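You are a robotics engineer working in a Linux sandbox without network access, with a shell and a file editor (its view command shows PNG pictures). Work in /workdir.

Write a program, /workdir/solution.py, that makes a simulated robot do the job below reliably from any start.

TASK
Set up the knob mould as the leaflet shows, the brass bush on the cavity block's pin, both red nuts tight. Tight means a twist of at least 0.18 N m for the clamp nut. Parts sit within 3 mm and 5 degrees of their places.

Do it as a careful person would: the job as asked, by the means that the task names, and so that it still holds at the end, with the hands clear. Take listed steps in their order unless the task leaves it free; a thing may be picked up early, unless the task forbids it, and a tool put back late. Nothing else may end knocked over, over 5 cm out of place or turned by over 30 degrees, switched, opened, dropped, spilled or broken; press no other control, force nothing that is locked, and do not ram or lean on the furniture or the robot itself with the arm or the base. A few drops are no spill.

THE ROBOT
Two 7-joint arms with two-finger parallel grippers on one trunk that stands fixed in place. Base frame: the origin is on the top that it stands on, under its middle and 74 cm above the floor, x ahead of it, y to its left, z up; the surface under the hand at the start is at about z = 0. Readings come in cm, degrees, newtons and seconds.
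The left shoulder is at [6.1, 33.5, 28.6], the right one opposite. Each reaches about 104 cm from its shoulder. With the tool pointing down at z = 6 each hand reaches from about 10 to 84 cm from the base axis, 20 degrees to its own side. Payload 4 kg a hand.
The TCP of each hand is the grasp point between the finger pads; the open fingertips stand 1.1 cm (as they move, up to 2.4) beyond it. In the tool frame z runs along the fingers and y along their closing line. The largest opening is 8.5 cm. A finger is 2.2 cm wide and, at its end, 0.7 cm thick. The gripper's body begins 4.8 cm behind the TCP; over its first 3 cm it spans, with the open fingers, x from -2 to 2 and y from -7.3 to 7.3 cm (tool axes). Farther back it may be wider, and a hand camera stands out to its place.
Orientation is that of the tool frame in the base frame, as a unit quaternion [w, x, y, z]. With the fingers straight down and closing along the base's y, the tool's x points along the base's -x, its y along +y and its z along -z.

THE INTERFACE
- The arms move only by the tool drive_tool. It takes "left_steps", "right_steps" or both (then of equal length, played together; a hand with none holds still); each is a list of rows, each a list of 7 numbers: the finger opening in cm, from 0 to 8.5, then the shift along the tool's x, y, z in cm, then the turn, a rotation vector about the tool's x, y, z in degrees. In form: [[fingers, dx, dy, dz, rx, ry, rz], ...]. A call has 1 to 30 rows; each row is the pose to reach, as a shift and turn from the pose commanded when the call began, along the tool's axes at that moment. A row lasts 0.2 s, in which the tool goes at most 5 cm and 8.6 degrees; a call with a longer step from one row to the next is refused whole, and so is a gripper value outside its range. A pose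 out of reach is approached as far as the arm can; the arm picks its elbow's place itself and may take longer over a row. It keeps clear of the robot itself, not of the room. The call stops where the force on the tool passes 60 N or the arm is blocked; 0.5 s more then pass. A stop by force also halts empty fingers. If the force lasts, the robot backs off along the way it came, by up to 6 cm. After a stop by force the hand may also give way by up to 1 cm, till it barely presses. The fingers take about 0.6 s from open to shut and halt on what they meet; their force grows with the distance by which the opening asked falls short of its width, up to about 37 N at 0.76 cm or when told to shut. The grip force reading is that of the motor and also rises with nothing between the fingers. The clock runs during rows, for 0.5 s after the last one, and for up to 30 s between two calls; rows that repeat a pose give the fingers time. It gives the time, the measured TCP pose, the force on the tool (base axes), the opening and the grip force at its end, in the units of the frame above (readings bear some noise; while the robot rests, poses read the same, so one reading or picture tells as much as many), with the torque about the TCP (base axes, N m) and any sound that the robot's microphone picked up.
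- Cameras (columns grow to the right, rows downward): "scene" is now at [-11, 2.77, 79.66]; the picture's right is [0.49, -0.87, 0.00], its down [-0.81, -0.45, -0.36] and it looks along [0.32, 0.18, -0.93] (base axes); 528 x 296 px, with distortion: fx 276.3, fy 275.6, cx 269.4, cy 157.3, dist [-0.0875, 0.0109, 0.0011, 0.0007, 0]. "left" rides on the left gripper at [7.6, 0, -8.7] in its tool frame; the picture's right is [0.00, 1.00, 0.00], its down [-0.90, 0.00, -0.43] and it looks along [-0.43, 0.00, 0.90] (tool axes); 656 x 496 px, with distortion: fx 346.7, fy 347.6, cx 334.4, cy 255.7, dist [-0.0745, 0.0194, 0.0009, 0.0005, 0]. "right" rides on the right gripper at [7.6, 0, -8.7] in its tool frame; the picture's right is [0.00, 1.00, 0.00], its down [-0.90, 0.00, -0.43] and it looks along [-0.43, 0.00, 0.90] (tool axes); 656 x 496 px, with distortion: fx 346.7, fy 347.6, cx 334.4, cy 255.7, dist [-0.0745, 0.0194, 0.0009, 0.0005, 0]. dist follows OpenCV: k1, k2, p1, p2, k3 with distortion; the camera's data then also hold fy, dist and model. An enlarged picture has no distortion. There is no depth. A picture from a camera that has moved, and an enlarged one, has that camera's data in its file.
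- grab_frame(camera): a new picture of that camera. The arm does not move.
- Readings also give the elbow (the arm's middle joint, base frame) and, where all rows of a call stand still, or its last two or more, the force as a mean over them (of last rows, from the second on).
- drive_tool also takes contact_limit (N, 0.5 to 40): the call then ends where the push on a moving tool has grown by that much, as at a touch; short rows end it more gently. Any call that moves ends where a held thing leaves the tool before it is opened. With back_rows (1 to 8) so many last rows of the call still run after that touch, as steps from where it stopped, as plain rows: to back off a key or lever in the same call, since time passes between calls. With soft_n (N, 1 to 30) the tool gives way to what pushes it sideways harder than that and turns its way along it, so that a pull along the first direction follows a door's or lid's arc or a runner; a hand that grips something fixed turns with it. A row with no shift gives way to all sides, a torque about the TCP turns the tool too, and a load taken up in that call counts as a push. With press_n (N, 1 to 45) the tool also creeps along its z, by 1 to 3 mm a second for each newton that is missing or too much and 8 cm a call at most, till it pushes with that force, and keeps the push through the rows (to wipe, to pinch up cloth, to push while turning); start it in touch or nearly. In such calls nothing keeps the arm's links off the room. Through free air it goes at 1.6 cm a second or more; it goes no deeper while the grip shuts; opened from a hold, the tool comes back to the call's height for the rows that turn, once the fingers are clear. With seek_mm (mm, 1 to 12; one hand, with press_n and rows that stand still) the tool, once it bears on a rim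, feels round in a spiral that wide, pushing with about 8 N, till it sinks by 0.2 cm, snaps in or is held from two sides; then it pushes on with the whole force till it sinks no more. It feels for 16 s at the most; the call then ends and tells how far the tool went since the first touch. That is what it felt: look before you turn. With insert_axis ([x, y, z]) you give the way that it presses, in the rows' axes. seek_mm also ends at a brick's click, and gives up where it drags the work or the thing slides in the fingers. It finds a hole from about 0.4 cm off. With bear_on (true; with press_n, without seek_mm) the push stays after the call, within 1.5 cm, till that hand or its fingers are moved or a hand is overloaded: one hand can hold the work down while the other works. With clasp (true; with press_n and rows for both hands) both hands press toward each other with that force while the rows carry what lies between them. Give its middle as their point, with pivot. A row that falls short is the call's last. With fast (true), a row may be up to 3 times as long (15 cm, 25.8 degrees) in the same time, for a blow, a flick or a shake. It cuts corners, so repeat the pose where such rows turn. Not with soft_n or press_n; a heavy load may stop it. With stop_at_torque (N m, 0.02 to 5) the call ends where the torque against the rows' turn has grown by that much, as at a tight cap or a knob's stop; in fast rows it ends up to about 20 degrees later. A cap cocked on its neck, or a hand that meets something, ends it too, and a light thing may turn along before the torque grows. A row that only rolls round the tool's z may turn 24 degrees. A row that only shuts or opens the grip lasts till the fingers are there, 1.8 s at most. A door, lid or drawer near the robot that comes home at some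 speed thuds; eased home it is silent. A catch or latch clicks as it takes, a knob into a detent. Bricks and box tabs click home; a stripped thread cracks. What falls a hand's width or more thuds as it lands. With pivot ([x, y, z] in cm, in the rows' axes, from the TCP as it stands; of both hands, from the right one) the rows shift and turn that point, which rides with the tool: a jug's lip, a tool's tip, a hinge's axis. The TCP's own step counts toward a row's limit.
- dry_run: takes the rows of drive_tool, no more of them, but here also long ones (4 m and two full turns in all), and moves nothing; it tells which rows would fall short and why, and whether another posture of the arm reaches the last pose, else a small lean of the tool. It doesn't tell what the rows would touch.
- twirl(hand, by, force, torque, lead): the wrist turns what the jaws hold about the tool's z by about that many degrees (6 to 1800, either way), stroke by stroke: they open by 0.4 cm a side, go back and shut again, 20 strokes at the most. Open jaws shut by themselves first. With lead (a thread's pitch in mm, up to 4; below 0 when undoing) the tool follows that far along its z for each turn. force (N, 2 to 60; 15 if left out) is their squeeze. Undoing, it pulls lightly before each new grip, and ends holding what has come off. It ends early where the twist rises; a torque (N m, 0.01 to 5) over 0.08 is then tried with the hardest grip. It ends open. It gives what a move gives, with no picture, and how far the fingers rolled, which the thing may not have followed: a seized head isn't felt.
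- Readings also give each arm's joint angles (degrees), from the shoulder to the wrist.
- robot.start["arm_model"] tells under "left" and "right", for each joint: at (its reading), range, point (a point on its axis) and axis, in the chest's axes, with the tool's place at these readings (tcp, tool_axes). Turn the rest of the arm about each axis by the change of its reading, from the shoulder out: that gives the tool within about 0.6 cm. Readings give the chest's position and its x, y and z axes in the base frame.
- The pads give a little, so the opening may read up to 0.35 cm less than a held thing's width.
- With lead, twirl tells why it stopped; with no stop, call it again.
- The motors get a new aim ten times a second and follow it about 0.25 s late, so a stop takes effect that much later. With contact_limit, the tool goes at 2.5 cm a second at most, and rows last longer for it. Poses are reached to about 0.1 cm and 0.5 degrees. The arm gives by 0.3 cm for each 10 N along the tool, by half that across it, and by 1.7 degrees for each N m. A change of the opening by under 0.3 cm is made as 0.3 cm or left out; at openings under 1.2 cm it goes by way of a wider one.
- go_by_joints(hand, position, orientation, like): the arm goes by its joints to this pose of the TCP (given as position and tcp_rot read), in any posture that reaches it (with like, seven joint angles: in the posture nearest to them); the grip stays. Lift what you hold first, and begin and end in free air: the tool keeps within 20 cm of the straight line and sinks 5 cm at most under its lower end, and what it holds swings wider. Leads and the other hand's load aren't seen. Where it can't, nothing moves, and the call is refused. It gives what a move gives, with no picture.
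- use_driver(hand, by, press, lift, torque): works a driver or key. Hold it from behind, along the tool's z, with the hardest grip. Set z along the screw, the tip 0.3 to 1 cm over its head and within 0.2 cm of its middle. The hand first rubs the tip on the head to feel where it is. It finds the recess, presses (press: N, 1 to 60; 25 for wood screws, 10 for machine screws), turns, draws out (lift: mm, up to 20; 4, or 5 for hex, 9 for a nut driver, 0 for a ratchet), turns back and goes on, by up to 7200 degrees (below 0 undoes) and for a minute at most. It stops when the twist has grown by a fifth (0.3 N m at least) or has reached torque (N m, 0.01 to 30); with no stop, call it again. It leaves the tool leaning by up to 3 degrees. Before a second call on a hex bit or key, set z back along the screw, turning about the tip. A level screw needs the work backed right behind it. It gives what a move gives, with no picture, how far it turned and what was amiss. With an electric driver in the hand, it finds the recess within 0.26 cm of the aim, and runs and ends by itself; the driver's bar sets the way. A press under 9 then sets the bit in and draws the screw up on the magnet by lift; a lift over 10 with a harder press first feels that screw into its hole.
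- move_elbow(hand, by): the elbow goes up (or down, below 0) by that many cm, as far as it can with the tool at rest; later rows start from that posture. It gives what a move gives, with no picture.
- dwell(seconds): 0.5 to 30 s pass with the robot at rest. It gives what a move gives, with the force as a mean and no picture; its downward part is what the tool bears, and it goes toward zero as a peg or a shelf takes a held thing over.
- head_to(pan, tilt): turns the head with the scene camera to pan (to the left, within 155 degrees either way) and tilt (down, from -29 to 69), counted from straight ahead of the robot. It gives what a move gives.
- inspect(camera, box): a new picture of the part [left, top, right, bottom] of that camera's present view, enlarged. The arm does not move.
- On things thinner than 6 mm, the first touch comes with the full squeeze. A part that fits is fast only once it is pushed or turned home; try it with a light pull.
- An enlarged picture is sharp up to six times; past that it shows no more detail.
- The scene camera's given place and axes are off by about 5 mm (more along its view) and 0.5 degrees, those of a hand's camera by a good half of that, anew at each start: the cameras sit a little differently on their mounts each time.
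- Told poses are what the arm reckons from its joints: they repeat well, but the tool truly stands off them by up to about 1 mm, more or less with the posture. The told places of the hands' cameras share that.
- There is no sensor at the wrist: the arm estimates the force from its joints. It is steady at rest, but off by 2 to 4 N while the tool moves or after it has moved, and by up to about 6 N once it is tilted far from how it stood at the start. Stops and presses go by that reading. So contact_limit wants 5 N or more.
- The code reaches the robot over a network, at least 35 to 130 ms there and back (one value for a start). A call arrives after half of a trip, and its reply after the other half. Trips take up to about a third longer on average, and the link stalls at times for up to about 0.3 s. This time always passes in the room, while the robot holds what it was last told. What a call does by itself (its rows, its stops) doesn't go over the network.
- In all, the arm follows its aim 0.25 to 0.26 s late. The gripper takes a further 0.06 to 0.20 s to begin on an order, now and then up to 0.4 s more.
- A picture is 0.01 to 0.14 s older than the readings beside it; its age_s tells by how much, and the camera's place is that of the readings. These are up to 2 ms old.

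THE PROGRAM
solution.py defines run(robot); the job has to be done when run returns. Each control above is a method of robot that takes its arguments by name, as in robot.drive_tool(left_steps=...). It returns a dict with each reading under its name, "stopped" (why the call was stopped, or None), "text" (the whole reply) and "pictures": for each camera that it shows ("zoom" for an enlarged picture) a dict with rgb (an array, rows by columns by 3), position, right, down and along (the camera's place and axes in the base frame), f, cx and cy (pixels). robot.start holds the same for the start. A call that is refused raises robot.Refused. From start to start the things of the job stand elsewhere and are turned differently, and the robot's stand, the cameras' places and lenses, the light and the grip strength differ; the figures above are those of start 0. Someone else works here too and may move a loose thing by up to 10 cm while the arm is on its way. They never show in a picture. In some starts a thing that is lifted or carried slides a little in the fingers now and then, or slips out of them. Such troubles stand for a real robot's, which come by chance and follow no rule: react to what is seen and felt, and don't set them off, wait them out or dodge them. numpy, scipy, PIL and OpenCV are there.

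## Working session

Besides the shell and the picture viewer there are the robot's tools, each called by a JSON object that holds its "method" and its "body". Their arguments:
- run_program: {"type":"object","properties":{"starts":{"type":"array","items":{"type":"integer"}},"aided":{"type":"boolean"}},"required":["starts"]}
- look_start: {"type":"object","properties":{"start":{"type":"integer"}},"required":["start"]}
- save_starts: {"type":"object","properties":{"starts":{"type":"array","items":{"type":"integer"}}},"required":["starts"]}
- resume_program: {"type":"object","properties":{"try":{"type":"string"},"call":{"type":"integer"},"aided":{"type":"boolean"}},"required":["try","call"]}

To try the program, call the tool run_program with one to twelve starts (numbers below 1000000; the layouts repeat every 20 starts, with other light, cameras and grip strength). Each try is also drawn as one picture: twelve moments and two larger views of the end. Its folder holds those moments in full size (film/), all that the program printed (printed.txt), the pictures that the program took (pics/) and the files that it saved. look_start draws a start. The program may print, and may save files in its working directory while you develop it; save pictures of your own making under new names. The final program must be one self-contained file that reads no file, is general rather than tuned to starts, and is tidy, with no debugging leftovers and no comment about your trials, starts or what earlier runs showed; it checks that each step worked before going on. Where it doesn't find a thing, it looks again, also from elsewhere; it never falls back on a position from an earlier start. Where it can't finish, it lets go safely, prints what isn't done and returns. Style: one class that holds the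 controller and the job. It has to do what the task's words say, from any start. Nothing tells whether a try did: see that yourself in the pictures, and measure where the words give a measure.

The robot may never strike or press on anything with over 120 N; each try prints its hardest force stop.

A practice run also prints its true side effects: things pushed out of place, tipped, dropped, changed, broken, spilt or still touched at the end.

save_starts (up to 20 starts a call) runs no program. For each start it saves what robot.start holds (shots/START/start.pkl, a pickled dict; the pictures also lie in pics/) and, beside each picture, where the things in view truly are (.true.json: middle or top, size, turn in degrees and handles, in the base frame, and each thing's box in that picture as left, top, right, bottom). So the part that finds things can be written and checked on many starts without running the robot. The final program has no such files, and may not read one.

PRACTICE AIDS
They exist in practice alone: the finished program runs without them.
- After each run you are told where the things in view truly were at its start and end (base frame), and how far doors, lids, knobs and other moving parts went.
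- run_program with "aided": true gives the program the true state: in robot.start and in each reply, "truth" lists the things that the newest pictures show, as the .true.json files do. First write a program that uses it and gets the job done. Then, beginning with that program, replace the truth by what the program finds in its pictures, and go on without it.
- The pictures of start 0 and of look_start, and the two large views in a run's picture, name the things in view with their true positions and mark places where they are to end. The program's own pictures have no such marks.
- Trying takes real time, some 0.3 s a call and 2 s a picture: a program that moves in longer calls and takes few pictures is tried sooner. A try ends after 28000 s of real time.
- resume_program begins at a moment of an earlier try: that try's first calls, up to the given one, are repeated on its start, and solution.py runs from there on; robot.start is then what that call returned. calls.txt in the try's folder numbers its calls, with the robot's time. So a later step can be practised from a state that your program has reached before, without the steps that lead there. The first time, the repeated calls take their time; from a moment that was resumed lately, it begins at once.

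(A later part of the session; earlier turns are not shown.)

```bash
cd /workdir; cat dev/job.py
```

```text
from arm import *
# ---------------------------------------------------------------- the job

AREA = (0, 56, -52, 52)
STEPS = [SimpleNamespace(kind=kind, seat=frame([*place, seat]), depth=mouth - seat, caught=caught)
         for kind, place, seat, mouth, caught in (  # the heights of its seat and its mouth, and where it is caught over its seat
             ('guide pin', PIN_HOLES[0], 1.0, PLATE, 0.6), ('guide pin', PIN_HOLES[1], 1.0, PLATE, 0.6),
             ('cavity block', (0, 0), 1.0, PLATE, 0.5), ('brass bush', (0, 0), 2.2, 4.05, 1.2),
             ('upper half', (0, 0), PLATE, 6.8, 1.0), ('sprue bush', (0, 0), 4.2, 5.0, 0.7),
             ('clamp nut', STUDS[0], 5.0, 6.8, 1.25), ('clamp nut', STUDS[1], 5.0, 6.8, 1.25))]
NUT_TORQUE = 0.3
NUT_LEAD = 1.25
SAFE_HEIGHT = 9.3
GIVE = 0.045
ELBOW_UP = [-23, 18, 0, 88, 0, 75, 113]
ELBOW_OUT = [-58, 27, -52, 88, 20, 83, 96]
TRIES = 14


class MouldSetter:
    """Drives the robot through the leaflet's steps. A step that goes wrong raises RuntimeError and is tried anew."""

    def __init__(self, robot):
        self.robot = robot
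        self.reading = dict(robot.start)
        self.lenses = dict(robot.start['pictures'])
        self.mounts = {hand: inverse(self.pose(hand)) @ camera_pose(self.lenses[hand]) for hand in SIDES}
        self.corrections = {hand: np.eye(4) for hand in SIDES}
        self.calibrated = set()
        self.scene_shift = None
        self.opening = {hand: 8.5 for hand in SIDES}
        self.hand = 'right'
        self.load = None
        self.board = None
        self.mould = None
        self.parts = []
        self.placed = []
        self.misses = []
        self.search_rolls = itertools.cycle((None, 100, -100))
        self.last_seen = np.array([25.0, 0.0, 0.0])

    # ------------------------------------------------------------ moving

    def pose(self, hand=None):
        hand = hand or self.hand
        w, x, y, z = self.reading[hand + '_tcp_rot']
        return frame(self.reading[hand + '_position'], Rotation.from_quat([x, y, z, w]).as_matrix())

    def width(self):
        return self.reading[self.hand + '_gripper_width']

    def path_through(self, hand, stops):
        return path(hand, [self.pose(hand)] + stops, -SIDES[hand] * self.reading[hand + '_joint angles'][6])

    def drive(self, rows, **options):
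        """Plays rows of a shift and a turn; tells why they were stopped, or None."""
        steps = [[float(value) for value in (self.opening[self.hand], *row)] for row in rows]
        self.reading.update(self.robot.drive_tool(**{self.hand + '_steps': steps}, **options))
        self.check_load()
        return self.reading['stopped']

    def check_load(self):
        """Raises a setback if the load is gone from the fingers."""
        if self.load and (self.width() < 0.6 * self.load.width or 'left the tool' in (self.reading['stopped'] or '')):
            kind, self.last_seen = self.load.kind, self.pose()[:3, 3]
            self.release()
            raise RuntimeError(f'the {kind} has slipped from the fingers')

    def follow(self, poses, **options):
        for first in range(0, len(poses), 20):
            base = inverse(poses[first - 1] if first else self.pose())
            moves = [base @ pose for pose in poses[first:first + 20]]
            if self.drive([(*move[:3, 3], *rotvec(move[:3, :3])) for move in moves], **options):
                return self.reading['stopped']
        return None

    def move(self, *stops):
        """Goes through free air by these stops, and checks that it got there."""
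        for limit in (2.5, 0.25):
            stopped = self.follow(self.path_through(self.hand, list(stops)))
            if stopped:
                raise RuntimeError(f'the {self.hand} arm was stopped: {stopped}')
            miss = apart(self.pose(), stops[-1]) + np.linalg.norm(rotvec(self.pose()[:3, :3].T @ stops[-1][:3, :3])) / 12
            if miss < 0.25:
                return
            if miss > limit:
                raise RuntimeError(f'the {self.hand} arm fell short')
            stops = stops[-1:]

    def feel(self, goal, force, pace=0.3):
        """Goes straight toward the goal till it meets that force; tells whether it did."""
        start = self.pose()
        shares = np.linspace(0, 1, math.ceil(apart(start, goal) / pace) + 2)[1:]
        turn = rotvec(goal[:3, :3] @ start[:3, :3].T)
        return self.follow([frame(start[:3, 3] + share * (goal[:3, 3] - start[:3, 3]), rot(share * turn) @ start[:3, :3])
                            for share in shares], contact_limit=force)

    def press(self, force, **options):
        """Pushes down the mould's axis with that force, and eases off again."""
        axis = -self.pose()[:3, :3].T @ self.mould.pose[:3, 2]
        self.drive([np.zeros(6)] * 20, press_n=force, insert_axis=axis.tolist(), **options)
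        self.ease_off()

    def ease_off(self):
        """Takes up the give of an arm that bears on something."""
        back = 0.12 + GIVE * max(self.reading[self.hand + '_ft_force'][2], 0)
        self.drive([(*(back * self.pose()[2, :3]), 0, 0, 0)] * 2)

    def open_to(self, opening):
        if opening != self.opening[self.hand]:
            self.opening[self.hand] = opening
            self.drive([np.zeros(6)])

    def carried_points(self, hand):
        points = hand_points(round(self.reading[hand + '_gripper_width'], 1))
        if self.load and hand == self.hand:
            return np.vstack([points, apply(self.load.pose, body_points(self.load.kind)[::3])])
        return points

    def raised(self, hand, pose):
        """The pose lifted so that the hand and its load pass over everything on the table."""
        lowest = min(apply(pose, points)[:, 2].min() for points in (self.carried_points(hand), [[0, 0, 2.4]]))
        return shifted(pose, max(0.0, SAFE_HEIGHT - lowest) * UP)

    def rise(self):
        """Lifts the hand clear of the table: straight up or, where the robot's own body is in the way, slantwise."""
        up = self.raised(self.hand, self.pose())
        try:
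            self.move(up)
        except RuntimeError:
            inward = (np.array([32, 10 * SIDES[self.hand], 0]) - up[:3, 3]) * [1, 1, 0]
            self.move(shifted(up, inward * min(1, 6 / np.linalg.norm(inward))))
            self.misses.append(SimpleNamespace(kind=None, place=up[:3, 3], tool=up))
            raise

    def route(self, hand, goal, onward=()):
        """Stops that lead clear of everything to the goal, from where the arm can go onward; None if there are none."""
        start = self.pose(hand)
        up, over = self.raised(hand, start), self.raised(hand, goal)
        strip = [frame([np.clip(pose[0, 3], 29, 33), pose[1, 3], max(pose[2, 3], 14.0)], pose[:3, :3]) for pose in (up, over)]
        near = np.linalg.norm(start[:2, 3] - goal[:2, 3]) < 5 and between(start[:3, 0], goal[:3, 0]) < 10
        for stops in [[goal]] * bool(near) + [[up, over, goal], [up, *strip, over, goal]]:
            poses = self.path_through(hand, stops)
            aloft = [pose for pose in poses if min(apart(pose, start), apart(pose, goal)) > 0.5]
            if all(27 < posture(hand, pose).distance < 68.5 for pose in aloft) and not (
                    aloft and crowding(aloft, self.carried_points(hand)[::2], self.obstacles()) > 25):
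                if self.reaches(hand, self.path_through(hand, stops + list(onward))):
                    return stops
        return None

    def reaches(self, hand, poses):
        """Whether the arm can follow these poses, by its own reckoning."""
        base, rows, turn = inverse(self.pose(hand)), [], np.zeros(3)
        for pose in poses[::-max(2, math.ceil(len(poses) / 28))][::-1]:
            move = base @ pose
            short = rotvec(move[:3, :3])
            turn = min(short, short * (1 - 360 / max(np.linalg.norm(short), 1e-6)), key=lambda way: np.linalg.norm(way - turn))
            rows.append([float(value) for value in (self.opening[hand], *move[:3, 3], *turn)])
        try:
            return 'every row is in reach' in self.robot.dry_run(**{hand + '_steps': rows})['text']
        except self.robot.Refused:
            return False

    def effort(self, option):
        """A cost for the arm's strain and turn in an option, and for its likeness to what has failed before."""
        last = option.poses[-1]
        cost = max(strain(option.hand, pose) for pose in option.poses + getattr(option, 'later', []))
        cost += between(self.pose(option.hand)[:3, 0], last[:3, 0]) / 200
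        return cost + 2 * sum(apart(last, miss.tool) < 12 and between(last[:3, 0], miss.tool[:3, 0]) < 50 for miss in self.misses)

    def choose(self, options, obstacles):
        """The cheapest of these options that its arm can carry out, with its stops; None if there is none.

        An option has a hand, a cost, the poses it goes through, and the points that have to stay clear there."""
        queue = [(option.cost + 0.8 * (option.hand != self.hand), index, 0) for index, option in enumerate(options)]
        heapq.heapify(queue)
        asked = collections.Counter()
        while queue:
            cost, index, stage = heapq.heappop(queue)
            option = options[index]
            if cost == math.inf or asked[option.hand] >= 20:
                continue
            if stage < 2:
                cost += crowding(option.poses, option.points, obstacles) if stage else self.effort(option)
                heapq.heappush(queue, (cost, index, stage + 1))
                continue
            asked[option.hand] += 1
            self.use(option.hand)
            option.stops = self.route(option.hand, option.poses[0], option.poses[1:])
            if option.stops:
                return option
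        return None

    def go(self, goal):
        stops = self.route(self.hand, goal)
        if not stops:
            raise RuntimeError(f'no way is clear for the {self.hand} arm')
        self.move(*stops)

    def set_elbow(self, joints):
        if np.abs(np.subtract(self.reading[self.hand + '_joint angles'], joints)).max() > 20:
            self.reading.update(self.robot.go_by_joints(hand=self.hand, position=self.reading[self.hand + '_position'],
                                                        orientation=self.reading[self.hand + '_tcp_rot'], like=joints))

    def park(self):
        """Takes the hand aside, out of the head's view and the other arm's way."""
        side = SIDES[self.hand]
        rest = frame([43, 49 * side, 16 if self.load else 34], pointing_down(-90 * side))
        if apart(self.pose(), rest) > 1:
            self.rise()
            here = self.pose()
            aloft = frame([np.clip(here[0, 3], 29, 36), here[1, 3], max(here[2, 3], rest[2, 3] - 4)], here[:3, :3])
            self.move(*(self.board is not None and self.route(self.hand, rest) or [aloft, rest]))
        if not self.load:
            self.set_elbow(ELBOW_UP)

    def use(self, hand):
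        if hand != self.hand:
            self.park()
            self.set_elbow(ELBOW_OUT)
            self.hand = hand
            self.park()

    # ------------------------------------------------------------ what is known of the table

    def bodies(self, but=None):
        """The loose parts, the bolster and the parts on it as (kind, pose)."""
        bodies = [(part.kind, part.pose) for part in self.parts if part is not but]
        if self.mould and not self.mould.held:
            bodies += [('bolster', self.mould.pose)] * (self.mould is not but)
            closed = self.mould is but and but.kind == 'closed mould'
            bodies += [(step.kind, self.mould.pose @ step.seat) for step in self.placed
                       if step is not but and not (closed and step.kind in BLOCKS)]
        return bodies

    def things(self, but=None):
        return [(pose, SHAPES[kind].solids) for kind, pose in self.bodies(but)]

    def floors(self, but=None):
        return [('board', self.board)] + [(kind, pose) for kind, pose in self.bodies(but) if kind in BLOCKS]

    def furniture(self):
        leaflet = self.board @ frame([16.3, 0, 0], rot([0, 35, 0]))
        return [(self.board, FIXTURES), (np.eye(4), TRUNK + [rod(5.0, 0, 70)]), (leaflet, [box(5, 36, 0, 34, 5)])]

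    def obstacles(self):
        surfaces = [(np.eye(4), [box(200, 200, -20, -0.25)]), (self.board, [box(14.0, 33.0, -20, BOARD_TOP - 0.25)])]
        return self.things() + self.furniture() + surfaces

    def may_be(self, kind, pose):
        """Whether a loose part may be there: on the table before the leaflet, not in its seat, and no known mistake."""
        middle = middle_of(kind, pose)
        ahead, aside, _ = apply(inverse(self.board), middle)
        seats = [middle_of(kind, self.mould.pose @ step.seat) for step in self.placed if step.kind == kind]
        misses = [miss for miss in self.misses if miss.kind == kind and np.linalg.norm((miss.place - middle)[:2]) < 1.5]
        return (-38 < ahead < 16.3 and abs(aside) < 56 and len(misses) < 2
                and all(np.linalg.norm(seat - middle) > 1.2 for seat in seats))

    # ------------------------------------------------------------ looking

    def window(self, camera, pose, points):
        """The box of the camera's picture that holds these points."""
        lens = self.lenses[camera]
        local = apply(inverse(pose), points)
        flat = np.clip(local[:, :2] / np.maximum(local[:, 2:], 1.0), -1.2, 1.2)
        at = flat * (1 + lens['dist'][0] * (flat ** 2).sum(1, keepdims=True)) * lens['f'] + [lens['cx'], lens['cy']]
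        limit = np.array(lens['rgb'].shape[1::-1]) - 1
        return np.clip(at.min(0), 0, limit - 40), np.clip(at.max(0), 40, limit)

    def enlarged(self, camera, low, high):
        self.reading.update(self.robot.inspect(camera=camera, box=[int(value) for value in (*low, *high)]))
        self.check_load()
        return self.reading['pictures']['zoom']

    def look(self, kind, pose, margin):
        """An enlarged view from the hand of a part at this pose and of that margin round it."""
        camera = self.pose() @ self.mounts[self.hand]
        points = apply(pose, body_points(kind))
        points = np.vstack([points + sign * margin * camera[:3, axis] for sign in (-1, 1) for axis in (0, 1)])
        picture = self.enlarged(self.hand, *self.window(self.hand, camera, points))
        view = make_view(picture['rgb'], picture['f'], (picture['cx'], picture['cy']),
                         camera_pose(picture) @ self.corrections[self.hand])
        view = reduced(view, 60 / scale_at(view, middle_of(kind, pose)))
        view.screens = [(self.pose(), finger_solids(self.width()))]
        return view

    def survey(self):
        """Finds the board, the mould and the loose parts from the head, with both arms aside."""
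        self.park()
        if self.board is None:
            self.use('left' if self.hand == 'right' else 'right')
        self.robot.head_to(pan=0, tilt=66)
        self.lenses['scene'] = self.robot.grab_frame(camera='scene')['pictures']['scene']
< truncated lines 294-446 >
    def pick(self, thing):
        """Grasps the mould or a loose part and lifts it."""
        self.last_seen = middle_of(thing.kind, thing.pose)
        plan = self.plan_grasp(thing, list(SIDES))
        for looks in range(6):
            if not plan:
                raise RuntimeError(f'the fingers have no room at the {thing.kind}')
            standoff = plan.poses[0]
            if thing is not self.mould and self.hand not in self.calibrated:
                self.calibrate()
            elif looks > 1 and apart(self.pose(), standoff) < 0.5 and between(self.pose()[:3, 0], standoff[:3, 0]) < 5:
                break
            self.open_to(plan.opening)
            self.go(standoff if looks else self.raised(self.hand, standoff))
            self.see(thing)
            plan = self.plan_grasp(thing, list(SIDES))
        else:
            raise RuntimeError(f'the {thing.kind} looks different each time')
        self.open_to(plan.opening)
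        self.move(plan.poses[0])
        if self.feel(plan.poses[-1], 8) and apart(self.pose(), plan.poses[-1]) > 0.3:
            self.follow(self.path_through(self.hand, [plan.poses[0]]))
            raise self.missed(thing)
        self.open_to(0.0)
        self.log('grip', thing.kind, self.width(), round(between(self.pose()[:3, 2], -UP)))
        if abs(self.width() - plan.width) > 0.3:
            self.open_to(plan.opening)
            raise self.missed(thing)
        pose = inverse(self.pose()) @ plan.part
        self.load = SimpleNamespace(kind=thing.kind, pose=shifted(pose, [0, -middle_of(thing.kind, pose)[1], 0]),
                                    width=plan.width, opening=round(min(plan.width + 1.2, 8.5), 1), slid=0.0,
                                    upright=max(between(self.pose()[:3, 2], -UP), tilt(plan.part)) < 5)
        self.mould.held = thing is self.mould
        self.parts = [part for part in self.parts if part is not thing]
        self.rise()
        self.see_load()

    def release(self):
        opening, self.load, self.mould.held = self.load.opening, None, False
        self.open_to(opening)

    def stands_firm(self, pose, slant=1.5):
        """Whether the bolster at this pose lies level, with all its feet on the board."""
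        feet = apply(pose, [[x, y, 0] for x in (-6.6, 6.6) for y in (-3.0, 3.0)])
        return tilt(pose) < slant and ground(feet, [('board', self.board)]).min() > 0

    def suits(self, pose):
        """Whether the mould can be set up at this pose: it stands firm, and both hands can turn over it."""
        studs = apply(pose, [(*stud, 0) for stud in STUDS])
        return self.stands_firm(pose) and (np.abs(studs[:, :2] - [30, 0]) < [11.5, 21]).all()

    def put_down(self):
        """Sets the load on a free spot of the board, upright if the hand can do that."""
        self.rise()
        kind, held = self.load.kind, self.load.pose
        up = held[:3, 2] if between(held[:3, 2], -UP) < 56 else np.cross(held[:3, 2], np.cross(-UP, held[:3, 2]))
        axes = rot(swing(self.pose()[:3, :3] @ up, UP)) @ self.pose()[:3, :3]
        others = self.things() + self.furniture()
        points = hand_points(self.load.opening)
        options = []
        for x, y in itertools.product(np.arange(-10, 10.1, 2), np.arange(-28, 28.1, 2)):
            spot = apply(self.board, [x, y, BOARD_TOP])
            for turn in range(0, 360, 30):
                pose = resting(kind, rot(turn * UP) @ axes @ held[:3, :3], spot, BOARD_TOP)
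                body = apply(pose, body_points(kind)[::7])
                room = min(distances(body, *other).min() for other in others)
                if room < 1.0 and kind not in BLOCKS:
                    break
                if room > 1.0 and (self.suits(pose) if self.mould.held else ground(body, [('board', self.board)]).min() > 0):
                    tool = pose @ inverse(held)
                    cost = max(5 - room, 0) + np.linalg.norm(spot - self.pose()[:3, 3]) / 12 + np.linalg.norm(spot - [29, 0, 0]) / 12
                    options.append(SimpleNamespace(hand=self.hand, cost=cost, part=pose, points=points,
                                                   poses=[self.raised(self.hand, tool), shifted(tool, 2.5 * UP), shifted(tool, 0.4 * UP)]))
        option = self.choose(options, self.obstacles())
        if not option:
            raise RuntimeError(f'there is no room to put the {kind} down')
        self.last_seen = middle_of(kind, option.part)
        self.move(*option.stops, option.poses[1])
        self.see_load()
        pose = self.pose() @ self.load.pose
        turn = swing(pose[:3, 2], UP) if tilt(option.part) < 1 else np.zeros(3)
        pose = resting(kind, rot(turn) @ pose[:3, :3], middle_of(kind, option.part), BOARD_TOP)
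        self.move(shifted(pose, 0.8 * UP) @ inverse(self.load.pose))
        self.feel(shifted(pose, -0.8 * UP) @ inverse(self.load.pose), 6 + 8 * (kind in BLOCKS), 0.15)
        self.ease_off()
        if self.mould.held:
            self.mould.pose, self.mould.exact = pose, False
        else:
            self.parts.append(SimpleNamespace(kind=kind, pose=pose, score=1.0))
        self.release()
        self.rise()

    # ------------------------------------------------------------ the steps

    def see_mould(self, hands):
        """Measures the mould with one of the hands."""
        aside = (0, 9) if self.load and self.load.kind in BLOCKS else (0, 0)
        self.viewpoint(apply(self.mould.pose, PLATE * UP), hands, aside)
        if self.hand not in self.calibrated:
            self.calibrate()
        else:
            self.see(self.mould)
            self.mould.exact = True

    def ready_bolster(self):
        """The leaflet's first step: the bolster lies flat."""
        if self.mould is None:
            self.search('bolster')
        for _ in range(3):
            if self.mould.held:
                self.put_down()
            if not self.mould.exact:
                self.see_mould([self.hand] if self.load else list(SIDES))
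            if self.suits(self.mould.pose):
                return
            if self.load:
                self.put_down()
            self.pick(self.mould)
        raise RuntimeError('the bolster does not lie flat')

    def tool_at(self, step, height, spin=None):
        """The tool's pose that holds the load at that height over its seat, with the least turn or at that spin."""
        held = self.load.pose
        if spin is None:
            spin = rotvec((inverse(self.mould.pose) @ self.pose() @ held)[:3, :3])
            axes = rot(swing(rot(spin)[:, 2], UP)) @ rot(spin)
            spin = round(heading(axes[:, 0]) / 180) * 180 if step.kind in BLOCKS else heading(axes[:, 0])
        return self.mould.pose @ step.seat @ frame(height * UP, rot(spin * UP)) @ inverse(held)

    def height_of_load(self, step):
        return (inverse(self.mould.pose @ step.seat) @ self.pose() @ self.load.pose)[2, 3]

    def lower(self, step, force):
        """Lowers the load into its seat, feeling for it where it bears on the rim; tells whether it went in straight."""
        self.move(self.tool_at(step, step.depth + 0.4))
        self.feel(self.tool_at(step, -0.5), 10, 0.25)
        self.log('in', step.kind, round(self.height_of_load(step), 2), self.reading[self.hand + '_ft_force'])
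        if self.height_of_load(step) < step.caught - 0.25 and step.kind != 'sprue bush':
            self.ease_off()
            return True
        self.press(10 if step.kind == 'clamp nut' else force, seek_mm=3)
        self.log('seek', step.kind, round(self.height_of_load(step), 2), self.reading[self.hand + '_ft_force'])
        if step.kind != 'guide pin':
            self.see_load()
        return self.height_of_load(step) < step.caught and tilt(self.pose() @ self.load.pose) < 7

    def insert(self, step):
        """Brings the load to its seat and lets go; tells whether that was possible as it is held."""
        if between(self.load.pose[:3, 2], -UP) > 56:
            return False
        self.last_seen = self.mould.pose[:3, 3]
        if step.kind in BLOCKS:
            self.see_mould([self.hand])
        points = hand_points(self.load.opening)
        options = []
        for spin in range(0, 360, 180 if step.kind in BLOCKS else 15):
            poses = [self.tool_at(step, height, spin) for height in (step.depth + 0.7, step.depth / 2 + 0.3, 0.5)]
            options.append(SimpleNamespace(hand=self.hand, cost=0, poses=[self.raised(self.hand, poses[0])] + poses, points=points))
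        option = self.choose(options, self.obstacles())
        if not option:
            return False
        self.move(*option.stops)
        for attempt in range(3):
            if step.kind not in BLOCKS:
                self.see(self.mould)
            self.see_load()
            self.move(self.tool_at(step, step.depth + 0.7))
            self.see_load()
            if self.load.slid > 0.3 and not self.load.upright and step.kind not in BLOCKS:
                return False
            if self.lower(step, 28 + 8 * attempt):
                break
            self.rise()
        else:
            return False
        self.release()
        self.placed.append(step)
        self.rise()
        return True

    def height_in_seat(self, step):
        """Looks how far the step's part stands proud of its seat; None if it isn't there."""
        centre = apply(self.mould.pose, step.seat[:3, 3])
        for roll in (None, 80, -80):
            if roll is not None or np.linalg.norm((self.pose()[:3, 3] - centre)[:2]) > 3 or self.pose()[2, 2] > -0.95:
                self.viewpoint(centre, [self.hand], roll=roll)
            self.open_to(max(self.opening[self.hand], 6.0))
            view = self.see(self.mould)
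            view.screens += self.things(but=step)
            pose, score = find_in_seat(step.kind, view, self.mould.pose @ step.seat, step.depth + 0.3)
            local = inverse(self.mould.pose @ step.seat) @ pose
            self.log('seat', step, pose, score, view, local)
            if score > 0.4 and np.linalg.norm(local[:2, 3]) < 0.25 and tilt(local) < 5:
                return local[2, 3]
        return None

    def over_seat(self, step, height, opening):
        """Takes the hand along the seat's axis till its fingertips are that high over the seat."""
        options = []
        for spin in range(0, 360, 15):
            tool = self.mould.pose @ step.seat @ frame((height + fingertip(opening)) * UP, pointing_down(spin))
            options.append(SimpleNamespace(hand=self.hand, cost=0, poses=[self.raised(self.hand, tool), tool], points=hand_points(opening)))
        option = self.choose(options, self.furniture() + [(self.mould.pose, STUD_RODS)])
        if not option:
            raise RuntimeError(f'the hand cannot get at the {step.kind}')
        self.open_to(opening)
        self.move(*option.stops)
        if self.feel(option.poses[-1], 8) and apart(self.pose(), option.poses[-1]) > 0.6:
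            raise RuntimeError(f'something is in the way at the {step.kind}')

    def press_home(self, step, proud):
        """Presses on the part with the fingertips."""
        self.over_seat(step, proud + size(step.kind)[1] + 0.4, 1.25 if step.kind == 'brass bush' else 0.0)
        self.press(45)
        self.rise()

    def tighten(self, step, proud):
        """Runs the nut down its stud; tells whether the twist has risen to the torque asked for."""
        width, height = GRIPS[step.kind]
        self.over_seat(step, proud + height + fingertip(width) - fingertip(4.0) + 0.05, 4.0)
        for _ in range(5):
            self.reading.update(self.robot.twirl(hand=self.hand, by=1440, force=15, torque=NUT_TORQUE, lead=NUT_LEAD))
            self.log('twirl', self.reading['text'])
            tight = 'rose to the torque' in self.reading['text']
            tips = (inverse(self.mould.pose @ step.seat) @ self.pose())[2, 3] - fingertip(width)
            if tight or tips < 0.2:
                break
        self.open_to(4.4)
        self.rise()
        return tight

    def secure(self, step):
        """Sees to it that the placed part is home, and a nut tight."""
        tight = step.kind != 'clamp nut'
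        for attempt in range(5):
            proud = self.height_in_seat(step)
            if proud is None:
                self.placed.pop()
                raise RuntimeError(f'the {step.kind} is not in its seat')
            if tight and proud < (0.15 if attempt == 0 else 0.24):
                return
            if step.kind == 'clamp nut':
                tight = self.tighten(step, proud)
            else:
                self.press_home(step, proud)
        raise RuntimeError(f'the {step.kind} does not go home')

    def fit(self, step, retry):
        """Carries out one step of the leaflet, from wherever an earlier try of it has left off."""
        self.ready_bolster()
        regrasps = itertools.count()
        if retry and not self.load and not any(step is other for other in self.placed):
            self.see_mould(list(SIDES))
            self.placed.append(step)
            if self.height_in_seat(step) is None:
                self.placed.pop()
        while not any(step is other for other in self.placed):
            if not self.load:
                self.parts = [part for part in self.parts if self.may_be(part.kind, part.pose)]
                if not any(part.kind == step.kind for part in self.parts):
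                    self.search(step.kind)
                self.pick(max((part for part in self.parts if part.kind == step.kind), key=lambda part: part.score))
            if not self.insert(step):
                self.put_down()
                if next(regrasps) > 2:
                    raise RuntimeError(f'the {step.kind} does not go in')
        self.secure(step)
        if step.kind == 'upper half':
            self.mould.kind = 'closed mould'

    def finish(self):
        """Puts down what is still held and takes the hands away."""
        for action in (lambda: self.load and self.put_down(), self.park):
            try:
                action()
            except (RuntimeError, self.robot.Refused) as trouble:
                print(f'While clearing away: {trouble}.')

    def run(self):
        for number, step in enumerate(STEPS):
            for attempt in range(TRIES):
                try:
                    if attempt or not number:
                        self.survey()
                    self.fit(step, attempt > 0)
                    print(f'The {step.kind} is in place.')
                    break
                except (RuntimeError, self.robot.Refused) as trouble:
                    print(f'Setback: {trouble}.')
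            else:
                self.finish()
                print('Not done: ' + ', '.join(left.kind for left in STEPS[number:]) + '.')
                return
        self.finish()
        print('The mould is set up.')

    def log(self, *values):
        pass


def run(robot):
    MouldSetter(robot).run()
```

```bash
cd /workdir; sed -n 286,450p dev/job.py
```

```text
    def survey(self):
        """Finds the board, the mould and the loose parts from the head, with both arms aside."""
        self.park()
        if self.board is None:
            self.use('left' if self.hand == 'right' else 'right')
        self.robot.head_to(pan=0, tilt=66)
        self.lenses['scene'] = self.robot.grab_frame(camera='scene')['pictures']['scene']
        corners = [[x, y, 0] for x in AREA[:2] for y in (0.85 * AREA[2], 0.85 * AREA[3])]
        cuts = np.linspace(*self.window('scene', camera_pose(self.lenses['scene']), corners), 4)
        view = plan_view([self.enlarged('scene', (cuts[i, 0], cuts[j, 1]), (cuts[i + 1, 0], cuts[j + 1, 1]))
                          for i in range(3) for j in range(3)], AREA, 14)
        board = find_board(view, AREA)
        if support('board', view, board) < 0.4:
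            raise RuntimeError('the board is not in view')
        if self.scene_shift is not None:
            shift = (self.board[:3, 3] - board[:3, 3]) if apart(self.board, board) < 2 else self.scene_shift
            view.pose, board = shifted(view.pose, shift), shifted(board, shift)
        self.board = board
        view.screens = [(np.eye(4), TRUNK)]
        self.parts = []
        self.take_stock(view, AREA)

    def take_stock(self, view, area, thorough=False):
        """Adds what a plan view shows to what is known. If thorough, it also looks on top of the big parts."""
        covers = [(self.board, FIXTURES + [LABEL, box(20, 60, 0, 0, 36.3)]), (np.eye(4), TRUNK)]
        if not thorough or self.mould is None:
            kind = self.mould.kind if self.mould else 'bolster'
            for found in find_parts(view, area, {kind: 1}, [('board', self.board)], covers, self.may_be):
                self.note_mould(found.pose)
        covers += [(pose, STUD_RODS if thorough and kind == 'bolster' else SHAPES[kind].solids)
                   for kind, pose in self.bodies() if not (thorough and kind == 'upper half')]
        wanted = collections.Counter(step.kind for step in STEPS[len(self.placed):])
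        wanted.subtract(part.kind for part in self.parts + [self.load] if part)
        wanted = {kind: wanted[kind] for kind in USUAL_SUPPORT if wanted[kind] > 0}
        self.parts += find_parts(view, area, wanted, self.floors(), covers, self.may_be, thorough)

    def note_mould(self, pose):
        """Takes a rough pose of the mould, unless it only bears out the exact one."""
        if self.mould is None:
            self.mould = SimpleNamespace(kind='bolster', pose=pose, exact=False, held=False)
        if not self.mould.held:
            if pose[:3, 0] @ self.mould.pose[:3, 0] < 0:
                pose = pose @ frame(axes=rot(180 * UP))
            if apart(pose, self.mould.pose) > 0.6 or between(pose[:3, 0], self.mould.pose[:3, 0]) > 2.5:
                self.mould.pose, self.mould.exact = pose, False

    def viewpoint(self, place, hands, aside=(0, 0), roll=None, height=0.0):
        """Takes one of the hands to where its camera sees the place; aside is the place's offset in the tool's axes."""
        options = []
        for hand, azimuth, lean in itertools.product(hands, range(0, 360, 15), ((0, 0), (0, 22), (0, -22), (22, 0), (-22, 0))):
            axes = pointing_down(azimuth) @ rot([*lean, 0])
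            tool = frame(place - axes @ [*aside, 0], axes)
            tool = tool @ frame((self.raised(hand, tool)[2, 3] - tool[2, 3] + height) / axes[2, 2] * UP)
            turn = 0 if roll is None else abs(wrap(azimuth - posture(hand, tool).bearing - roll)) / 20
            options.append(SimpleNamespace(hand=hand, cost=3 * any(lean) + turn, poses=[tool], points=self.carried_points(hand)))
        option = self.choose(options, self.furniture())
        if not option:
            raise RuntimeError('no hand can look there')
        if not self.load:
            self.open_to(max(self.opening[self.hand], 6.0))
        self.move(*option.stops)

    def missed(self, thing):
        self.misses.append(SimpleNamespace(kind=thing.kind, place=middle_of(thing.kind, thing.pose), tool=self.pose()))
        return RuntimeError(f'the {thing.kind} is not where it was seen')

    def see(self, thing):
        """Measures the mould or a loose part with the hand's camera; gives the view."""
        view = self.look(thing.kind, thing.pose, 1.5 if thing.kind in BLOCKS else 2.5)
        fingers = view.screens
        view.screens = fingers + self.things(but=thing)
        if self.load:
            view.screens.append((self.pose() @ self.load.pose, SHAPES[self.load.kind].solids))
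        score = 0.0
        if thing is self.mould and self.hand in self.calibrated and self.stands_firm(thing.pose):
            pose = refine(thing.kind, view, thing.pose, [0.3, 0.3, 0.01, 0.03, 0.03, 2])
            score = support(thing.kind, view, pose) / USUAL_SUPPORT[thing.kind]
        if score < 0.8:
            floors = [('board', self.board)] if thing is self.mould else self.floors(but=thing)
            pose, score = recognise(thing.kind, view, thing.pose, 2.0, floors, thorough=True)
        self.log('see', thing, pose, score, view)
        if score < (0.55 if thing is self.mould else 0.64):
            raise self.missed(thing)
        if tilt(pose) < 3 and thing.kind not in BLOCKS:
            pose = displaced(thing.kind, pose, [0, 0, 0, *swing(pose[:3, 2], UP)])
        thing.pose, view.screens = pose, fingers
        return view

    def see_load(self):
        """Measures how the part lies between the fingers."""
        kind = self.load.kind
        view = self.look(kind, self.pose() @ self.load.pose, 1.2)
        view.pose = inverse(self.pose()) @ view.pose
        view.screens = [(inverse(self.pose()) @ pose, solids) for pose, solids in view.screens + self.things()]
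        pose, score = find_in_hand(kind, view, self.load.pose)
        self.log('load', self.load, pose, score, view)
        if score > 0.3:
            self.load.slid = max(self.load.slid, apart(pose, self.load.pose))
            self.load.pose = pose

    def calibrate(self):
        """Finds how the hand's camera truly sits on its mount, from views of the mould from all round."""
        self.corrections[self.hand] = np.eye(4)
        rough, sightings = self.mould.pose, []
        rolls = [-135, -45, 45, 135][::1 if SIDES[self.hand] * self.reading[self.hand + '_joint angles'][6] > 0 else -1]
        for roll, aside in zip(rolls, ((0, 3.5), (0, -3.5), (2.5, 0), (-2.5, 0))):
            self.viewpoint(apply(self.mould.pose, PLATE * UP), [self.hand], aside, roll, 1.5)
            view = self.see(self.mould)
            sightings.append((view.pose, refine(self.mould.kind, view, self.mould.pose, [1, 1, 1, 3, 3, 3], (0.2, 0.12, 0.07, 0.04))))
        level = self.stands_firm(sightings[-1][1], 2.5)
        correction, pose, error = solve_mount(sightings, BOARD_TOP if level else None)
        self.log('cal', level, np.r_[correction[:3, 3], rotvec(correction[:3, :3])].round(2), round(error, 3))
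        if error > 0.06:
            raise RuntimeError('the views of the bolster disagree')
        self.corrections[self.hand], self.mould.pose, self.mould.exact = correction, pose, True
        if level:
            self.calibrated.add(self.hand)
        if self.scene_shift is None and apart(rough, pose) < 2:
            self.scene_shift = (middle_of('bolster', pose) - middle_of('bolster', rough)) * [1, 1, 0]
            self.board = shifted(self.board, self.scene_shift)
            for part in self.parts:
                part.pose = shifted(part.pose, self.scene_shift)

    def search(self, kind):
        """Looks over the table with the hands' cameras for a part that the head doesn't see."""
        spots = [apply(self.board, [x, y, 0]) for x in (-27, -10, 7) for y in range(-45, 46, 18)]
        spots.sort(key=lambda spot: np.linalg.norm(spot - self.last_seen))
        roll = next(self.search_rolls)
        for spot in [self.last_seen] + ([self.mould.pose[:3, 3]] if self.mould else []) + spots:
            try:
                self.viewpoint(spot * [1, 1, 0], list(SIDES), roll=roll, height=6.0)
            except RuntimeError:
                continue
            area = (spot[0] - 12, spot[0] + 12, spot[1] - 12, spot[1] + 12)
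            corners = [[x, y, 0] for x in area[:2] for y in area[2:]]
            picture = self.enlarged(self.hand, *self.window(self.hand, self.pose() @ self.mounts[self.hand], corners))
            view = plan_view([picture], area, 14)
            view.pose = camera_pose(picture) @ self.corrections[self.hand] @ inverse(camera_pose(picture)) @ view.pose
            view.screens = [(self.pose(), finger_solids(self.width())), (np.eye(4), TRUNK)]
            self.take_stock(view, area, thorough=True)
            self.log('search', spot.round(), [(p.kind, middle_of(p.kind, p.pose).round(1), round(tilt(p.pose)), round(p.score, 2)) for p in self.parts if p.kind == kind])
            if any(thing and thing.kind == kind for thing in self.parts + [self.mould]):
                return
        self.misses.clear()
        raise RuntimeError(f'the {kind} is nowhere to be seen')

    # ------------------------------------------------------------ picking up and putting down

    def plan_grasp(self, thing, hands):
        top = apply(thing.pose, body_points(thing.kind))[:, 2].max()
        options = []
        for cost, width, tool, pose in grasps(thing.kind, thing.pose, self.floors(but=thing)):
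            back = (top + 1.0 - apply(tool, [[-1.1, 0, 2.4], [1.1, 0, 2.4]])[:, 2].min()) / -tool[2, 2]
            approach = [tool @ frame(-share * back * UP) for share in (1, 0.6, 0.3, 0)]
            for hand, (extra, spare) in itertools.product(hands, ((0, 1.6), (0.7, 0.8), (3, 0.5))):
                opening = round(min(width + spare, 8.5), 1)
                options.append(SimpleNamespace(hand=hand, cost=cost + extra, poses=approach, part=pose, width=width,
                                               opening=opening, points=hand_points(opening),
                                               later=[shifted(tool, (SAFE_HEIGHT - 1) * UP)]))
        return self.choose(options, self.obstacles())

    def pick(self, thing):
        """Grasps the mould or a loose part and lifts it."""
        self.last_seen = middle_of(thing.kind, thing.pose)
```

```bash
cd /workdir; cat dev/geo.py dev/shapes.py dev/vision.py
```

```text
"""Sets up the knob mould as its leaflet shows. Lengths are in cm, angles in degrees."""
import collections
import functools
import heapq
import itertools
import math
from types import SimpleNamespace

import cv2
import numpy as np
from scipy.optimize import least_squares
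from scipy.spatial.transform import Rotation

UP = np.array([0.0, 0.0, 1.0])


# ---------------------------------------------------------------- geometry

def rot(vector):
    return Rotation.from_rotvec(np.array(vector, float), degrees=True).as_matrix()


def rotvec(matrix):
    return Rotation.from_matrix(matrix).as_rotvec(degrees=True)


def frame(place=(0, 0, 0), axes=None):
    pose = np.eye(4)
    pose[:3, 3] = place
    if axes is not None:
        pose[:3, :3] = axes
    return pose


def twist(values):
    """The pose made of a shift and a rotation vector."""
    return frame(values[:3], rot(values[3:6]))


def inverse(pose):
    return frame(-pose[:3, :3].T @ pose[:3, 3], pose[:3, :3].T)


def apply(pose, points):
    return np.asarray(points, float) @ pose[:3, :3].T + pose[:3, 3]


def shifted(pose, by):
    return frame(pose[:3, 3] + by, pose[:3, :3])


def apart(a, b):
    return float(np.linalg.norm(a[:3, 3] - b[:3, 3]))


def wrap(angle):
    return (angle + 180) % 360 - 180


def heading(vector):
    return math.degrees(math.atan2(vector[1], vector[0]))


def swing(a, b):
    """The rotation vector that takes direction a to direction b by the shortest way."""
    axis = np.cross(a, b)
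    size = np.linalg.norm(axis)
    angle = math.degrees(math.atan2(size, np.dot(a, b)))
    return axis / size * angle if size > 1e-9 else np.array([angle, 0.0, 0.0])


def between(a, b):
    return float(np.linalg.norm(swing(a, b)))


def tilt(pose):
    return between(pose[:3, 2], UP)


from geo import *
# ---------------------------------------------------------------- the kit

BOARD_TOP = 1.2
PLATE = 2.2
STUDS = ((5.6, 0.0), (-5.6, 0.0))
PIN_HOLES = ((3.4, 1.7), (-3.4, -1.7))


def rod(radius, low, high, x=0.0, y=0.0):
    return SimpleNamespace(round=True, middle=np.array([x, y, (low + high) / 2]),
                           half=np.array([radius, radius, (high - low) / 2]))


def box(half_x, half_y, low, high, x=0.0, y=0.0):
    return SimpleNamespace(round=False, middle=np.array([x, y, (low + high) / 2]),
                           half=np.array([half_x, half_y, (high - low) / 2]))


def shape(solids, rings=(), step=0.12):
    """A part, its z along its axis from its foot: solids, and rings (radius, z, x, y) seen on them."""
    return SimpleNamespace(solids=solids, rings=[(*ring, 0.0, 0.0)[:4] for ring in rings], step=step)


STUD_RODS = [rod(0.385, PLATE, 6.6, *xy) for xy in STUDS]
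STUD_ENDS = [(0.27, 6.8, *xy) for xy in STUDS]
UPPER_HOLES = [(1.125, 0.0, 0.0)] + [(0.64, *xy) for xy in PIN_HOLES] + [(0.567, *xy) for xy in STUDS]
SHAPES = {
    'board': shape([box(14.0, 33.0, 0, BOARD_TOP)], step=0.5),
    'bolster': shape([box(7.2, 3.6, 0.2, PLATE)] + STUD_RODS,
                     [(2.14, PLATE)] + [(0.633, PLATE, *xy) for xy in PIN_HOLES] + STUD_ENDS, 0.25),
    'upper half': shape([box(7.0, 2.8, 0, 2.8)], [(radius, 2.8, x, y) for radius, x, y in UPPER_HOLES], 0.25),
    'closed mould': shape([box(7.2, 3.6, 0.2, PLATE), box(7.0, 2.8, PLATE, 5.0)] + STUD_RODS,
                          [(radius, 5.0, x, y) for radius, x, y in UPPER_HOLES] + STUD_ENDS, 0.25),
    'guide pin': shape([rod(0.5, 0.125, 3.875)], [(0.38, 0.0), (0.38, 4.0)]),
    'cavity block': shape([rod(2.0, 0.1, 2.2), rod(0.5, 2.2, 2.94)], [(1.396, 2.2), (0.4, 3.05)]),
    'brass bush': shape([rod(0.8, 0, 1.5)], [(0.605, 0.0), (0.605, 1.5)]),
    'sprue bush': shape([rod(1.5, 0.79, 1.9), rod(0.98, 0, 0.79)], [(0.597, 1.9)]),
    'clamp nut': shape([rod(1.39, 0.38, 1.4), rod(0.8, 0, 0.38)], [(0.43, 1.4), (0.43, 0.0)]),
}
BLOCKS = ('bolster', 'upper half', 'closed mould')
REVERSIBLE = ('guide pin', 'brass bush')
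HUES = {'clamp nut': (5, 44), 'cavity block': (44, 73), 'brass bush': (73, 102), 'sprue bush': (-105, -55)}
FIXTURES = [rod(1.0, BOARD_TOP, 2.4, -10.0, 18.5), rod(1.0, BOARD_TOP, 2.4, -10.0, 13.5),
            rod(0.7, BOARD_TOP, 2.4, -6.9, -20.8)]
LABEL = box(1.0, 5.8, BOARD_TOP, BOARD_TOP, 12.6, -26.5)
TRUNK = [rod(5.0, 0, 12), box(6.0, 2.8, 12, 16), rod(5.5, 0, 36, 6.0, 33.2), rod(5.5, 0, 36, 6.0, -33.2)]


@functools.lru_cache(None)
def size(kind):
    """The part's greatest radius about its axis, and its height."""
    solids = SHAPES[kind].solids
    return (solids[0].half[0] if solids[0].round else float(np.hypot(*solids[0].half[:2])),
            max(solid.middle[2] + solid.half[2] for solid in solids))


def middle_of(kind, pose):
    return apply(pose, size(kind)[1] / 2 * UP)


def distances(points, pose, solids):
    """How far each point lies outside the solids at this pose."""
    local = apply(inverse(pose), points)
    result = np.full(local.shape[:-1], np.inf)
    for solid in solids:
        out = np.abs(local - solid.middle)
        if solid.round:
            out[..., 0], out[..., 1] = np.hypot(out[..., 0], out[..., 1]), 0
        out -= solid.half
        result = np.minimum(result, np.linalg.norm(np.maximum(out, 0), axis=-1) + np.minimum(out.max(-1), 0))
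    return result
from shapes import *
# ---------------------------------------------------------------- fitting shapes to pictures

def outline(kind, eye):
    """Points on the part's edges and on its contour as seen from eye, with their tangents."""
    part = SHAPES[kind]
    points, tangents = [], []

    def line(a, b):
        count = max(1, round(np.linalg.norm(b - a) / part.step))
        points.append(a + np.outer((np.arange(count) + 0.5) / count, b - a))
        tangents.append(np.tile((b - a) / np.linalg.norm(b - a), (count, 1)))

    def ring(radius, z, x, y):
        angle = np.linspace(0, 2 * np.pi, max(16, round(2 * np.pi * radius / part.step)), endpoint=False)
        cos, sin = np.cos(angle), np.sin(angle)
        points.append(np.c_[x + radius * cos, y + radius * sin, np.full_like(cos, z)])
        tangents.append(np.c_[-sin, cos, 0 * cos])

    for solid in part.solids:
        middle, half = solid.middle, solid.half
        if solid.round:
            out = (eye - middle)[:2]
            spread = math.acos(min(1.0, half[0] / max(np.linalg.norm(out), 1e-6)))
            for side in (-1, 1):
                ring(half[0], middle[2] + side * half[2], *middle[:2])
                angle = math.atan2(out[1], out[0]) + side * spread
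                edge = middle + half[0] * np.array([math.cos(angle), math.sin(angle), 0])
                if np.linalg.norm(out) > half[0] + 0.1 * abs(eye[2] - middle[2]):
                    line(edge - half[2] * UP, edge + half[2] * UP)
        else:
            for axis, a, b in itertools.product(range(3), (-1, 1), (-1, 1)):
                line(middle + half * np.roll([-1, a, b], axis), middle + half * np.roll([1, a, b], axis))
    for values in part.rings:
        ring(*values)
    return np.vstack(points), np.vstack(tangents)


def hidden(points, eye, solids, margin):
    """Which of the points lie behind the solids, these grown by margin."""
    result = np.zeros(len(points), bool)
    way = points - eye
    way = np.where(np.abs(way) < 1e-9, 1e-9, way)
    for solid in solids:
        start, half = eye - solid.middle, solid.half + margin
        a, b = (-half - start) / way, (half - start) / way
        enter, leave = np.minimum(a, b).max(1), np.maximum(a, b).min(1)
        if solid.round:
            square = (way[:, :2] ** 2).sum(1)
            closest = -(way[:, :2] @ start[:2]) / square
            root = closest ** 2 - (start[:2] @ start[:2] - half[0] ** 2) / square
            span = np.where(root > 0, np.sqrt(np.abs(root)), -1.0)
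            enter, leave = np.maximum(enter, closest - span), np.minimum(leave, closest + span)
        result |= (enter < leave) & (enter < 1) & (leave > 0)
    return result


def make_view(rgb, focal, centre, pose, valid=None):
    """An undistorted picture with its camera and a field that tells how its edges run."""
    colour = cv2.cvtColor(rgb.astype(np.float32) / 255, cv2.COLOR_RGB2Lab)
    smooth = cv2.GaussianBlur(colour * np.float32([1, 1.3, 1.3]), (0, 0), 0.9)
    gx, gy = cv2.Sobel(smooth, cv2.CV_32F, 1, 0, scale=1 / 8), cv2.Sobel(smooth, cv2.CV_32F, 0, 1, scale=1 / 8)
    energy = (gx * gx + gy * gy).sum(2)
    valid = np.ones(energy.shape, bool) if valid is None else valid
    edges = np.dstack([(gx * gx - gy * gy).sum(2), (2 * gx * gy).sum(2)]) * valid[..., None]
    floor = 4 * float(np.median(energy[valid])) + 0.05
    return SimpleNamespace(rgb=rgb, colour=colour, focal=focal, centre=np.array(centre, float), pose=pose, valid=valid,
                           edges=edges, floor=floor, field=edges / (energy + floor)[..., None], screens=[])


def reduced(view, factor):
    """The view at a lower resolution."""
    if factor > 0.9:
        return view
    rgb = cv2.resize(view.rgb, None, fx=factor, fy=factor, interpolation=cv2.INTER_AREA)
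    valid = cv2.resize(view.valid.astype(np.float32), None, fx=factor, fy=factor, interpolation=cv2.INTER_AREA) > 0.99
    small = make_view(rgb, view.focal * factor, (view.centre + 0.5) * factor - 0.5, view.pose, valid)
    small.screens = view.screens
    return small


def pixels(view, local):
    return view.centre + view.focal * local[..., :2] / np.maximum(local[..., 2:], 0.1)


def project(view, points):
    return pixels(view, apply(inverse(view.pose), points))


def on_level(view, pixel, height):
    """Where the rays through these pixels meet the level plane at that height."""
    flat = (np.asarray(pixel, float) - view.centre) / view.focal
    ray = np.concatenate([flat, np.ones_like(flat[..., :1])], -1) @ view.pose[:3, :3].T
    return view.pose[:3, 3] + ray * (height - view.pose[2, 3]) / ray[..., 2:]


def scale_at(view, place):
    """Pixels to the centimetre at that place."""
    return view.focal / max(apply(inverse(view.pose), place)[2], 1.0)


def sample(image, at):
    at = np.asarray(at, np.float32)
    grid = at.reshape(-1, at.shape[-2] if at.ndim > 2 else 1, 2)
    return cv2.remap(image, grid, None, cv2.INTER_LINEAR).reshape(*at.shape[:-1], -1)


def seen_edges(kind, view, local, clip=True):
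    """The edge points that the view should show of a part at this pose in the camera's frame.

    Gives the points, their pixels, their normals in the picture and their share of all facing edges."""
    eye = inverse(local)[:3, 3]
    points, tangents = outline(kind, eye)
    keep = ~hidden(points, eye, SHAPES[kind].solids, -0.012)
    facing = max(keep.sum(), 1)
    at = pixels(view, apply(local, points))
    if clip:
        keep &= ((at > 2) & (at < np.array(view.valid.shape[::-1]) - 3)).all(1)
        keep[keep] = view.valid[at[keep, 1].astype(int), at[keep, 0].astype(int)]
        for pose, solids in view.screens:
            into = inverse(pose) @ view.pose
            keep &= ~hidden(apply(into @ local, points), into[:3, 3], solids, 0.08)
    along = pixels(view, apply(local, points + 0.01 * tangents)) - at
    normals = along[:, ::-1] * [-1, 1] / (np.linalg.norm(along, axis=1, keepdims=True) + 1e-12)
    return points[keep], at[keep], normals[keep], keep.sum() / facing


def doubled(normals):
    return np.c_[normals[:, 0] ** 2 - normals[:, 1] ** 2, 2 * normals[:, 0] * normals[:, 1]]


def agreement(kind, view, pose):
    """How well the picture bears out each edge point of the part at this pose: near 0 by chance, 1 at best."""
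    _, at, normals, share = seen_edges(kind, view, inverse(view.pose) @ pose)
    return (sample(view.field, at) * doubled(normals)).sum(1) if share > 0.2 else np.zeros(1)


def support(kind, view, pose):
    return float(agreement(kind, view, pose).mean())


def evidence(kind, view, pose):
    """Like the support, but it also grows with the length of edge that the pose explains."""
    return float((agreement(kind, view, pose) - 0.25).sum())


def nearest_edges(view, at, normals, reach):
    """Searches along each normal for an edge; gives the edges' pixels and how clear each is."""
    steps = np.arange(-math.ceil(reach) - 1, math.ceil(reach) + 2)
    profile = sample(view.edges, at[:, None] + steps[:, None] * normals[:, None])
    power = np.maximum((profile * doubled(normals)[:, None]).sum(2), 0)
    height = np.sqrt(power)
    peak = (height[:, 1:-1] > height[:, :-2]) & (height[:, 1:-1] >= height[:, 2:])
    clear = peak * (power / (power + 2 * view.floor))[:, 1:-1]
    best = (clear * np.exp(-(steps[1:-1] / reach) ** 2)).argmax(1)
    rows = np.arange(len(at))
    before, top, after = (height[rows, best + k] for k in range(3))
    offset = steps[best + 1] + np.clip(0.5 * (before - after) / np.minimum(before - 2 * top + after, -1e-9), -1, 1)
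    return at + offset[:, None] * normals, clear[rows, best]


def adjust(kind, view, local_of, spread, reaches):
    """Fits parameters, zero at first and held to their spread, so that the part's edges meet the picture's.

    local_of(parameters) gives the part's pose in the camera's frame; reaches are the search widths."""
    spread = np.array(spread, float)
    values = np.zeros(len(spread))
    for reach in reaches:
        local = local_of(values)
        points, at, normals, _ = seen_edges(kind, view, local)
        if len(points) < 8:
            break
        width = max(reach * view.focal / max(local[2, 3], 1.0), 2.0)
        targets, clear = nearest_edges(view, at, normals, width)
        trials = [pixels(view, apply(local_of(values + 1e-3 * unit), points)) for unit in np.diag(spread)]
        miss, *moved = (((spots - targets) * normals).sum(1) / max(width / 4, 0.6) for spots in [at] + trials)
        slopes = (np.array(moved) - miss).T / 1e-3
        step = np.zeros(len(spread))
        for _ in range(6):
            weight = 16 / len(points) * clear / (1 + (miss + slopes @ step) ** 2)
            step = -np.linalg.solve(slopes.T @ (slopes * weight[:, None]) + np.eye(len(spread)),
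                                    slopes.T @ (miss * weight) + values / spread)
        values = values + step * spread
    return values


def displaced(kind, pose, values):
    """The part's pose after a shift and a turn about its middle."""
    middle = frame(middle_of(kind, pose))
    return middle @ twist(values) @ inverse(middle) @ pose


def refine(kind, view, pose, spread, reaches=(0.3, 0.2, 0.12, 0.07, 0.04)):
    """The part's pose fitted to the view; spread says how free its shift and its turn are.

    The apparent size of a small part tells little of its distance, so it is fitted as well."""
    camera = inverse(view.pose)
    ray = apply(camera, middle_of(kind, pose))
    values = adjust(kind, view, lambda v: shifted(camera @ displaced(kind, pose, v), v[6] * ray),
                    [*spread, 1e-4 if kind in BLOCKS else 0.01], reaches)
    return displaced(kind, pose, values)


def slide(kind, view, pose, radius, count=1):
    """Slides the part's outline over the picture; gives the best matches on its level as (score, pose)."""
    _, at, normals, _ = seen_edges(kind, view, inverse(view.pose) @ pose, clip=False)
    middle = at.mean(0)
    if np.abs(at - middle).max() > 2 * max(view.valid.shape):
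        return []
    corner = np.floor(at.min(0)).astype(int)
    cells = np.round(at - corner).astype(int)
    stencil = np.zeros((*(cells.max(0) + 1)[::-1], 2), np.float32)
    np.add.at(stencil, (cells[:, 1], cells[:, 0]), doubled(normals) / len(at))
    room = math.ceil(radius * scale_at(view, pose[:3, 3]))
    patch = cv2.warpAffine(view.field, np.float32([[1, 0, room - corner[0]], [0, 1, room - corner[1]]]),
                           (stencil.shape[1] + 2 * room, stencil.shape[0] + 2 * room), flags=cv2.INTER_NEAREST)
    scores = cv2.matchTemplate(patch, stencil, cv2.TM_CCORR)
    level = apply(pose, SHAPES[kind].solids[0].middle)[2]
    found = []
    for _ in range(count):
        _, score, _, spot = cv2.minMaxLoc(scores)
        shift = on_level(view, middle + np.array(spot) - room, level) - on_level(view, middle, level)
        found.append((score, shifted(pose, shift)))
        cv2.circle(scores, spot, math.ceil(0.8 * scale_at(view, pose[:3, 3])), -1.0, -1)
    return found


def camera_pose(picture):
    axes = np.array([picture['right'], picture['down'], picture['along']], float).T
    return frame(picture['position'], Rotation.from_matrix(axes).as_matrix())


def plan_view(pictures, area, density):
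    """One view straight down, from pictures that a camera took without moving.

    It covers area (x from, x to, y from, y to) with density pixels to the centimetre."""
    eye = np.array(pictures[0]['position'], float)
    pose = frame(eye, np.array([[0.0, -1, 0], [-1, 0, 0], [0, 0, -1]]))
    focal = density * eye[2]
    centre = density * np.array([area[3] - eye[1], area[1] - eye[0]])
    extent = int(density * (area[3] - area[2])), int(density * (area[1] - area[0]))
    rays = pose[:3, :3] @ np.linalg.inv([[focal, 0, centre[0]], [0, focal, centre[1]], [0, 0, 1]])
    total, weights = np.zeros((*extent[::-1], 3), np.float32), np.zeros(extent[::-1], np.float32)
    for picture in pictures:
        lens = np.array([[picture['f'], 0, picture['cx']], [0, picture['f'], picture['cy']], [0, 0, 1]])
        warp = lens @ camera_pose(picture)[:3, :3].T @ rays
        ramps = [np.minimum(np.arange(n), np.arange(n)[::-1]) for n in picture['rgb'].shape[:2]]
        flags = cv2.INTER_LINEAR | cv2.WARP_INVERSE_MAP
        weight = cv2.warpPerspective(np.outer(*ramps).astype(np.float32), warp, extent, flags=flags)
        total += cv2.warpPerspective(picture['rgb'].astype(np.float32), warp, extent, flags=flags) * weight[..., None]
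        weights += weight
    rgb = np.clip(total / np.maximum(weights, 1e-6)[..., None], 0, 255).astype(np.uint8)
    return make_view(rgb, focal, centre, pose, cv2.erode((weights > 0).astype(np.uint8), np.ones((9, 9))) > 0)
```

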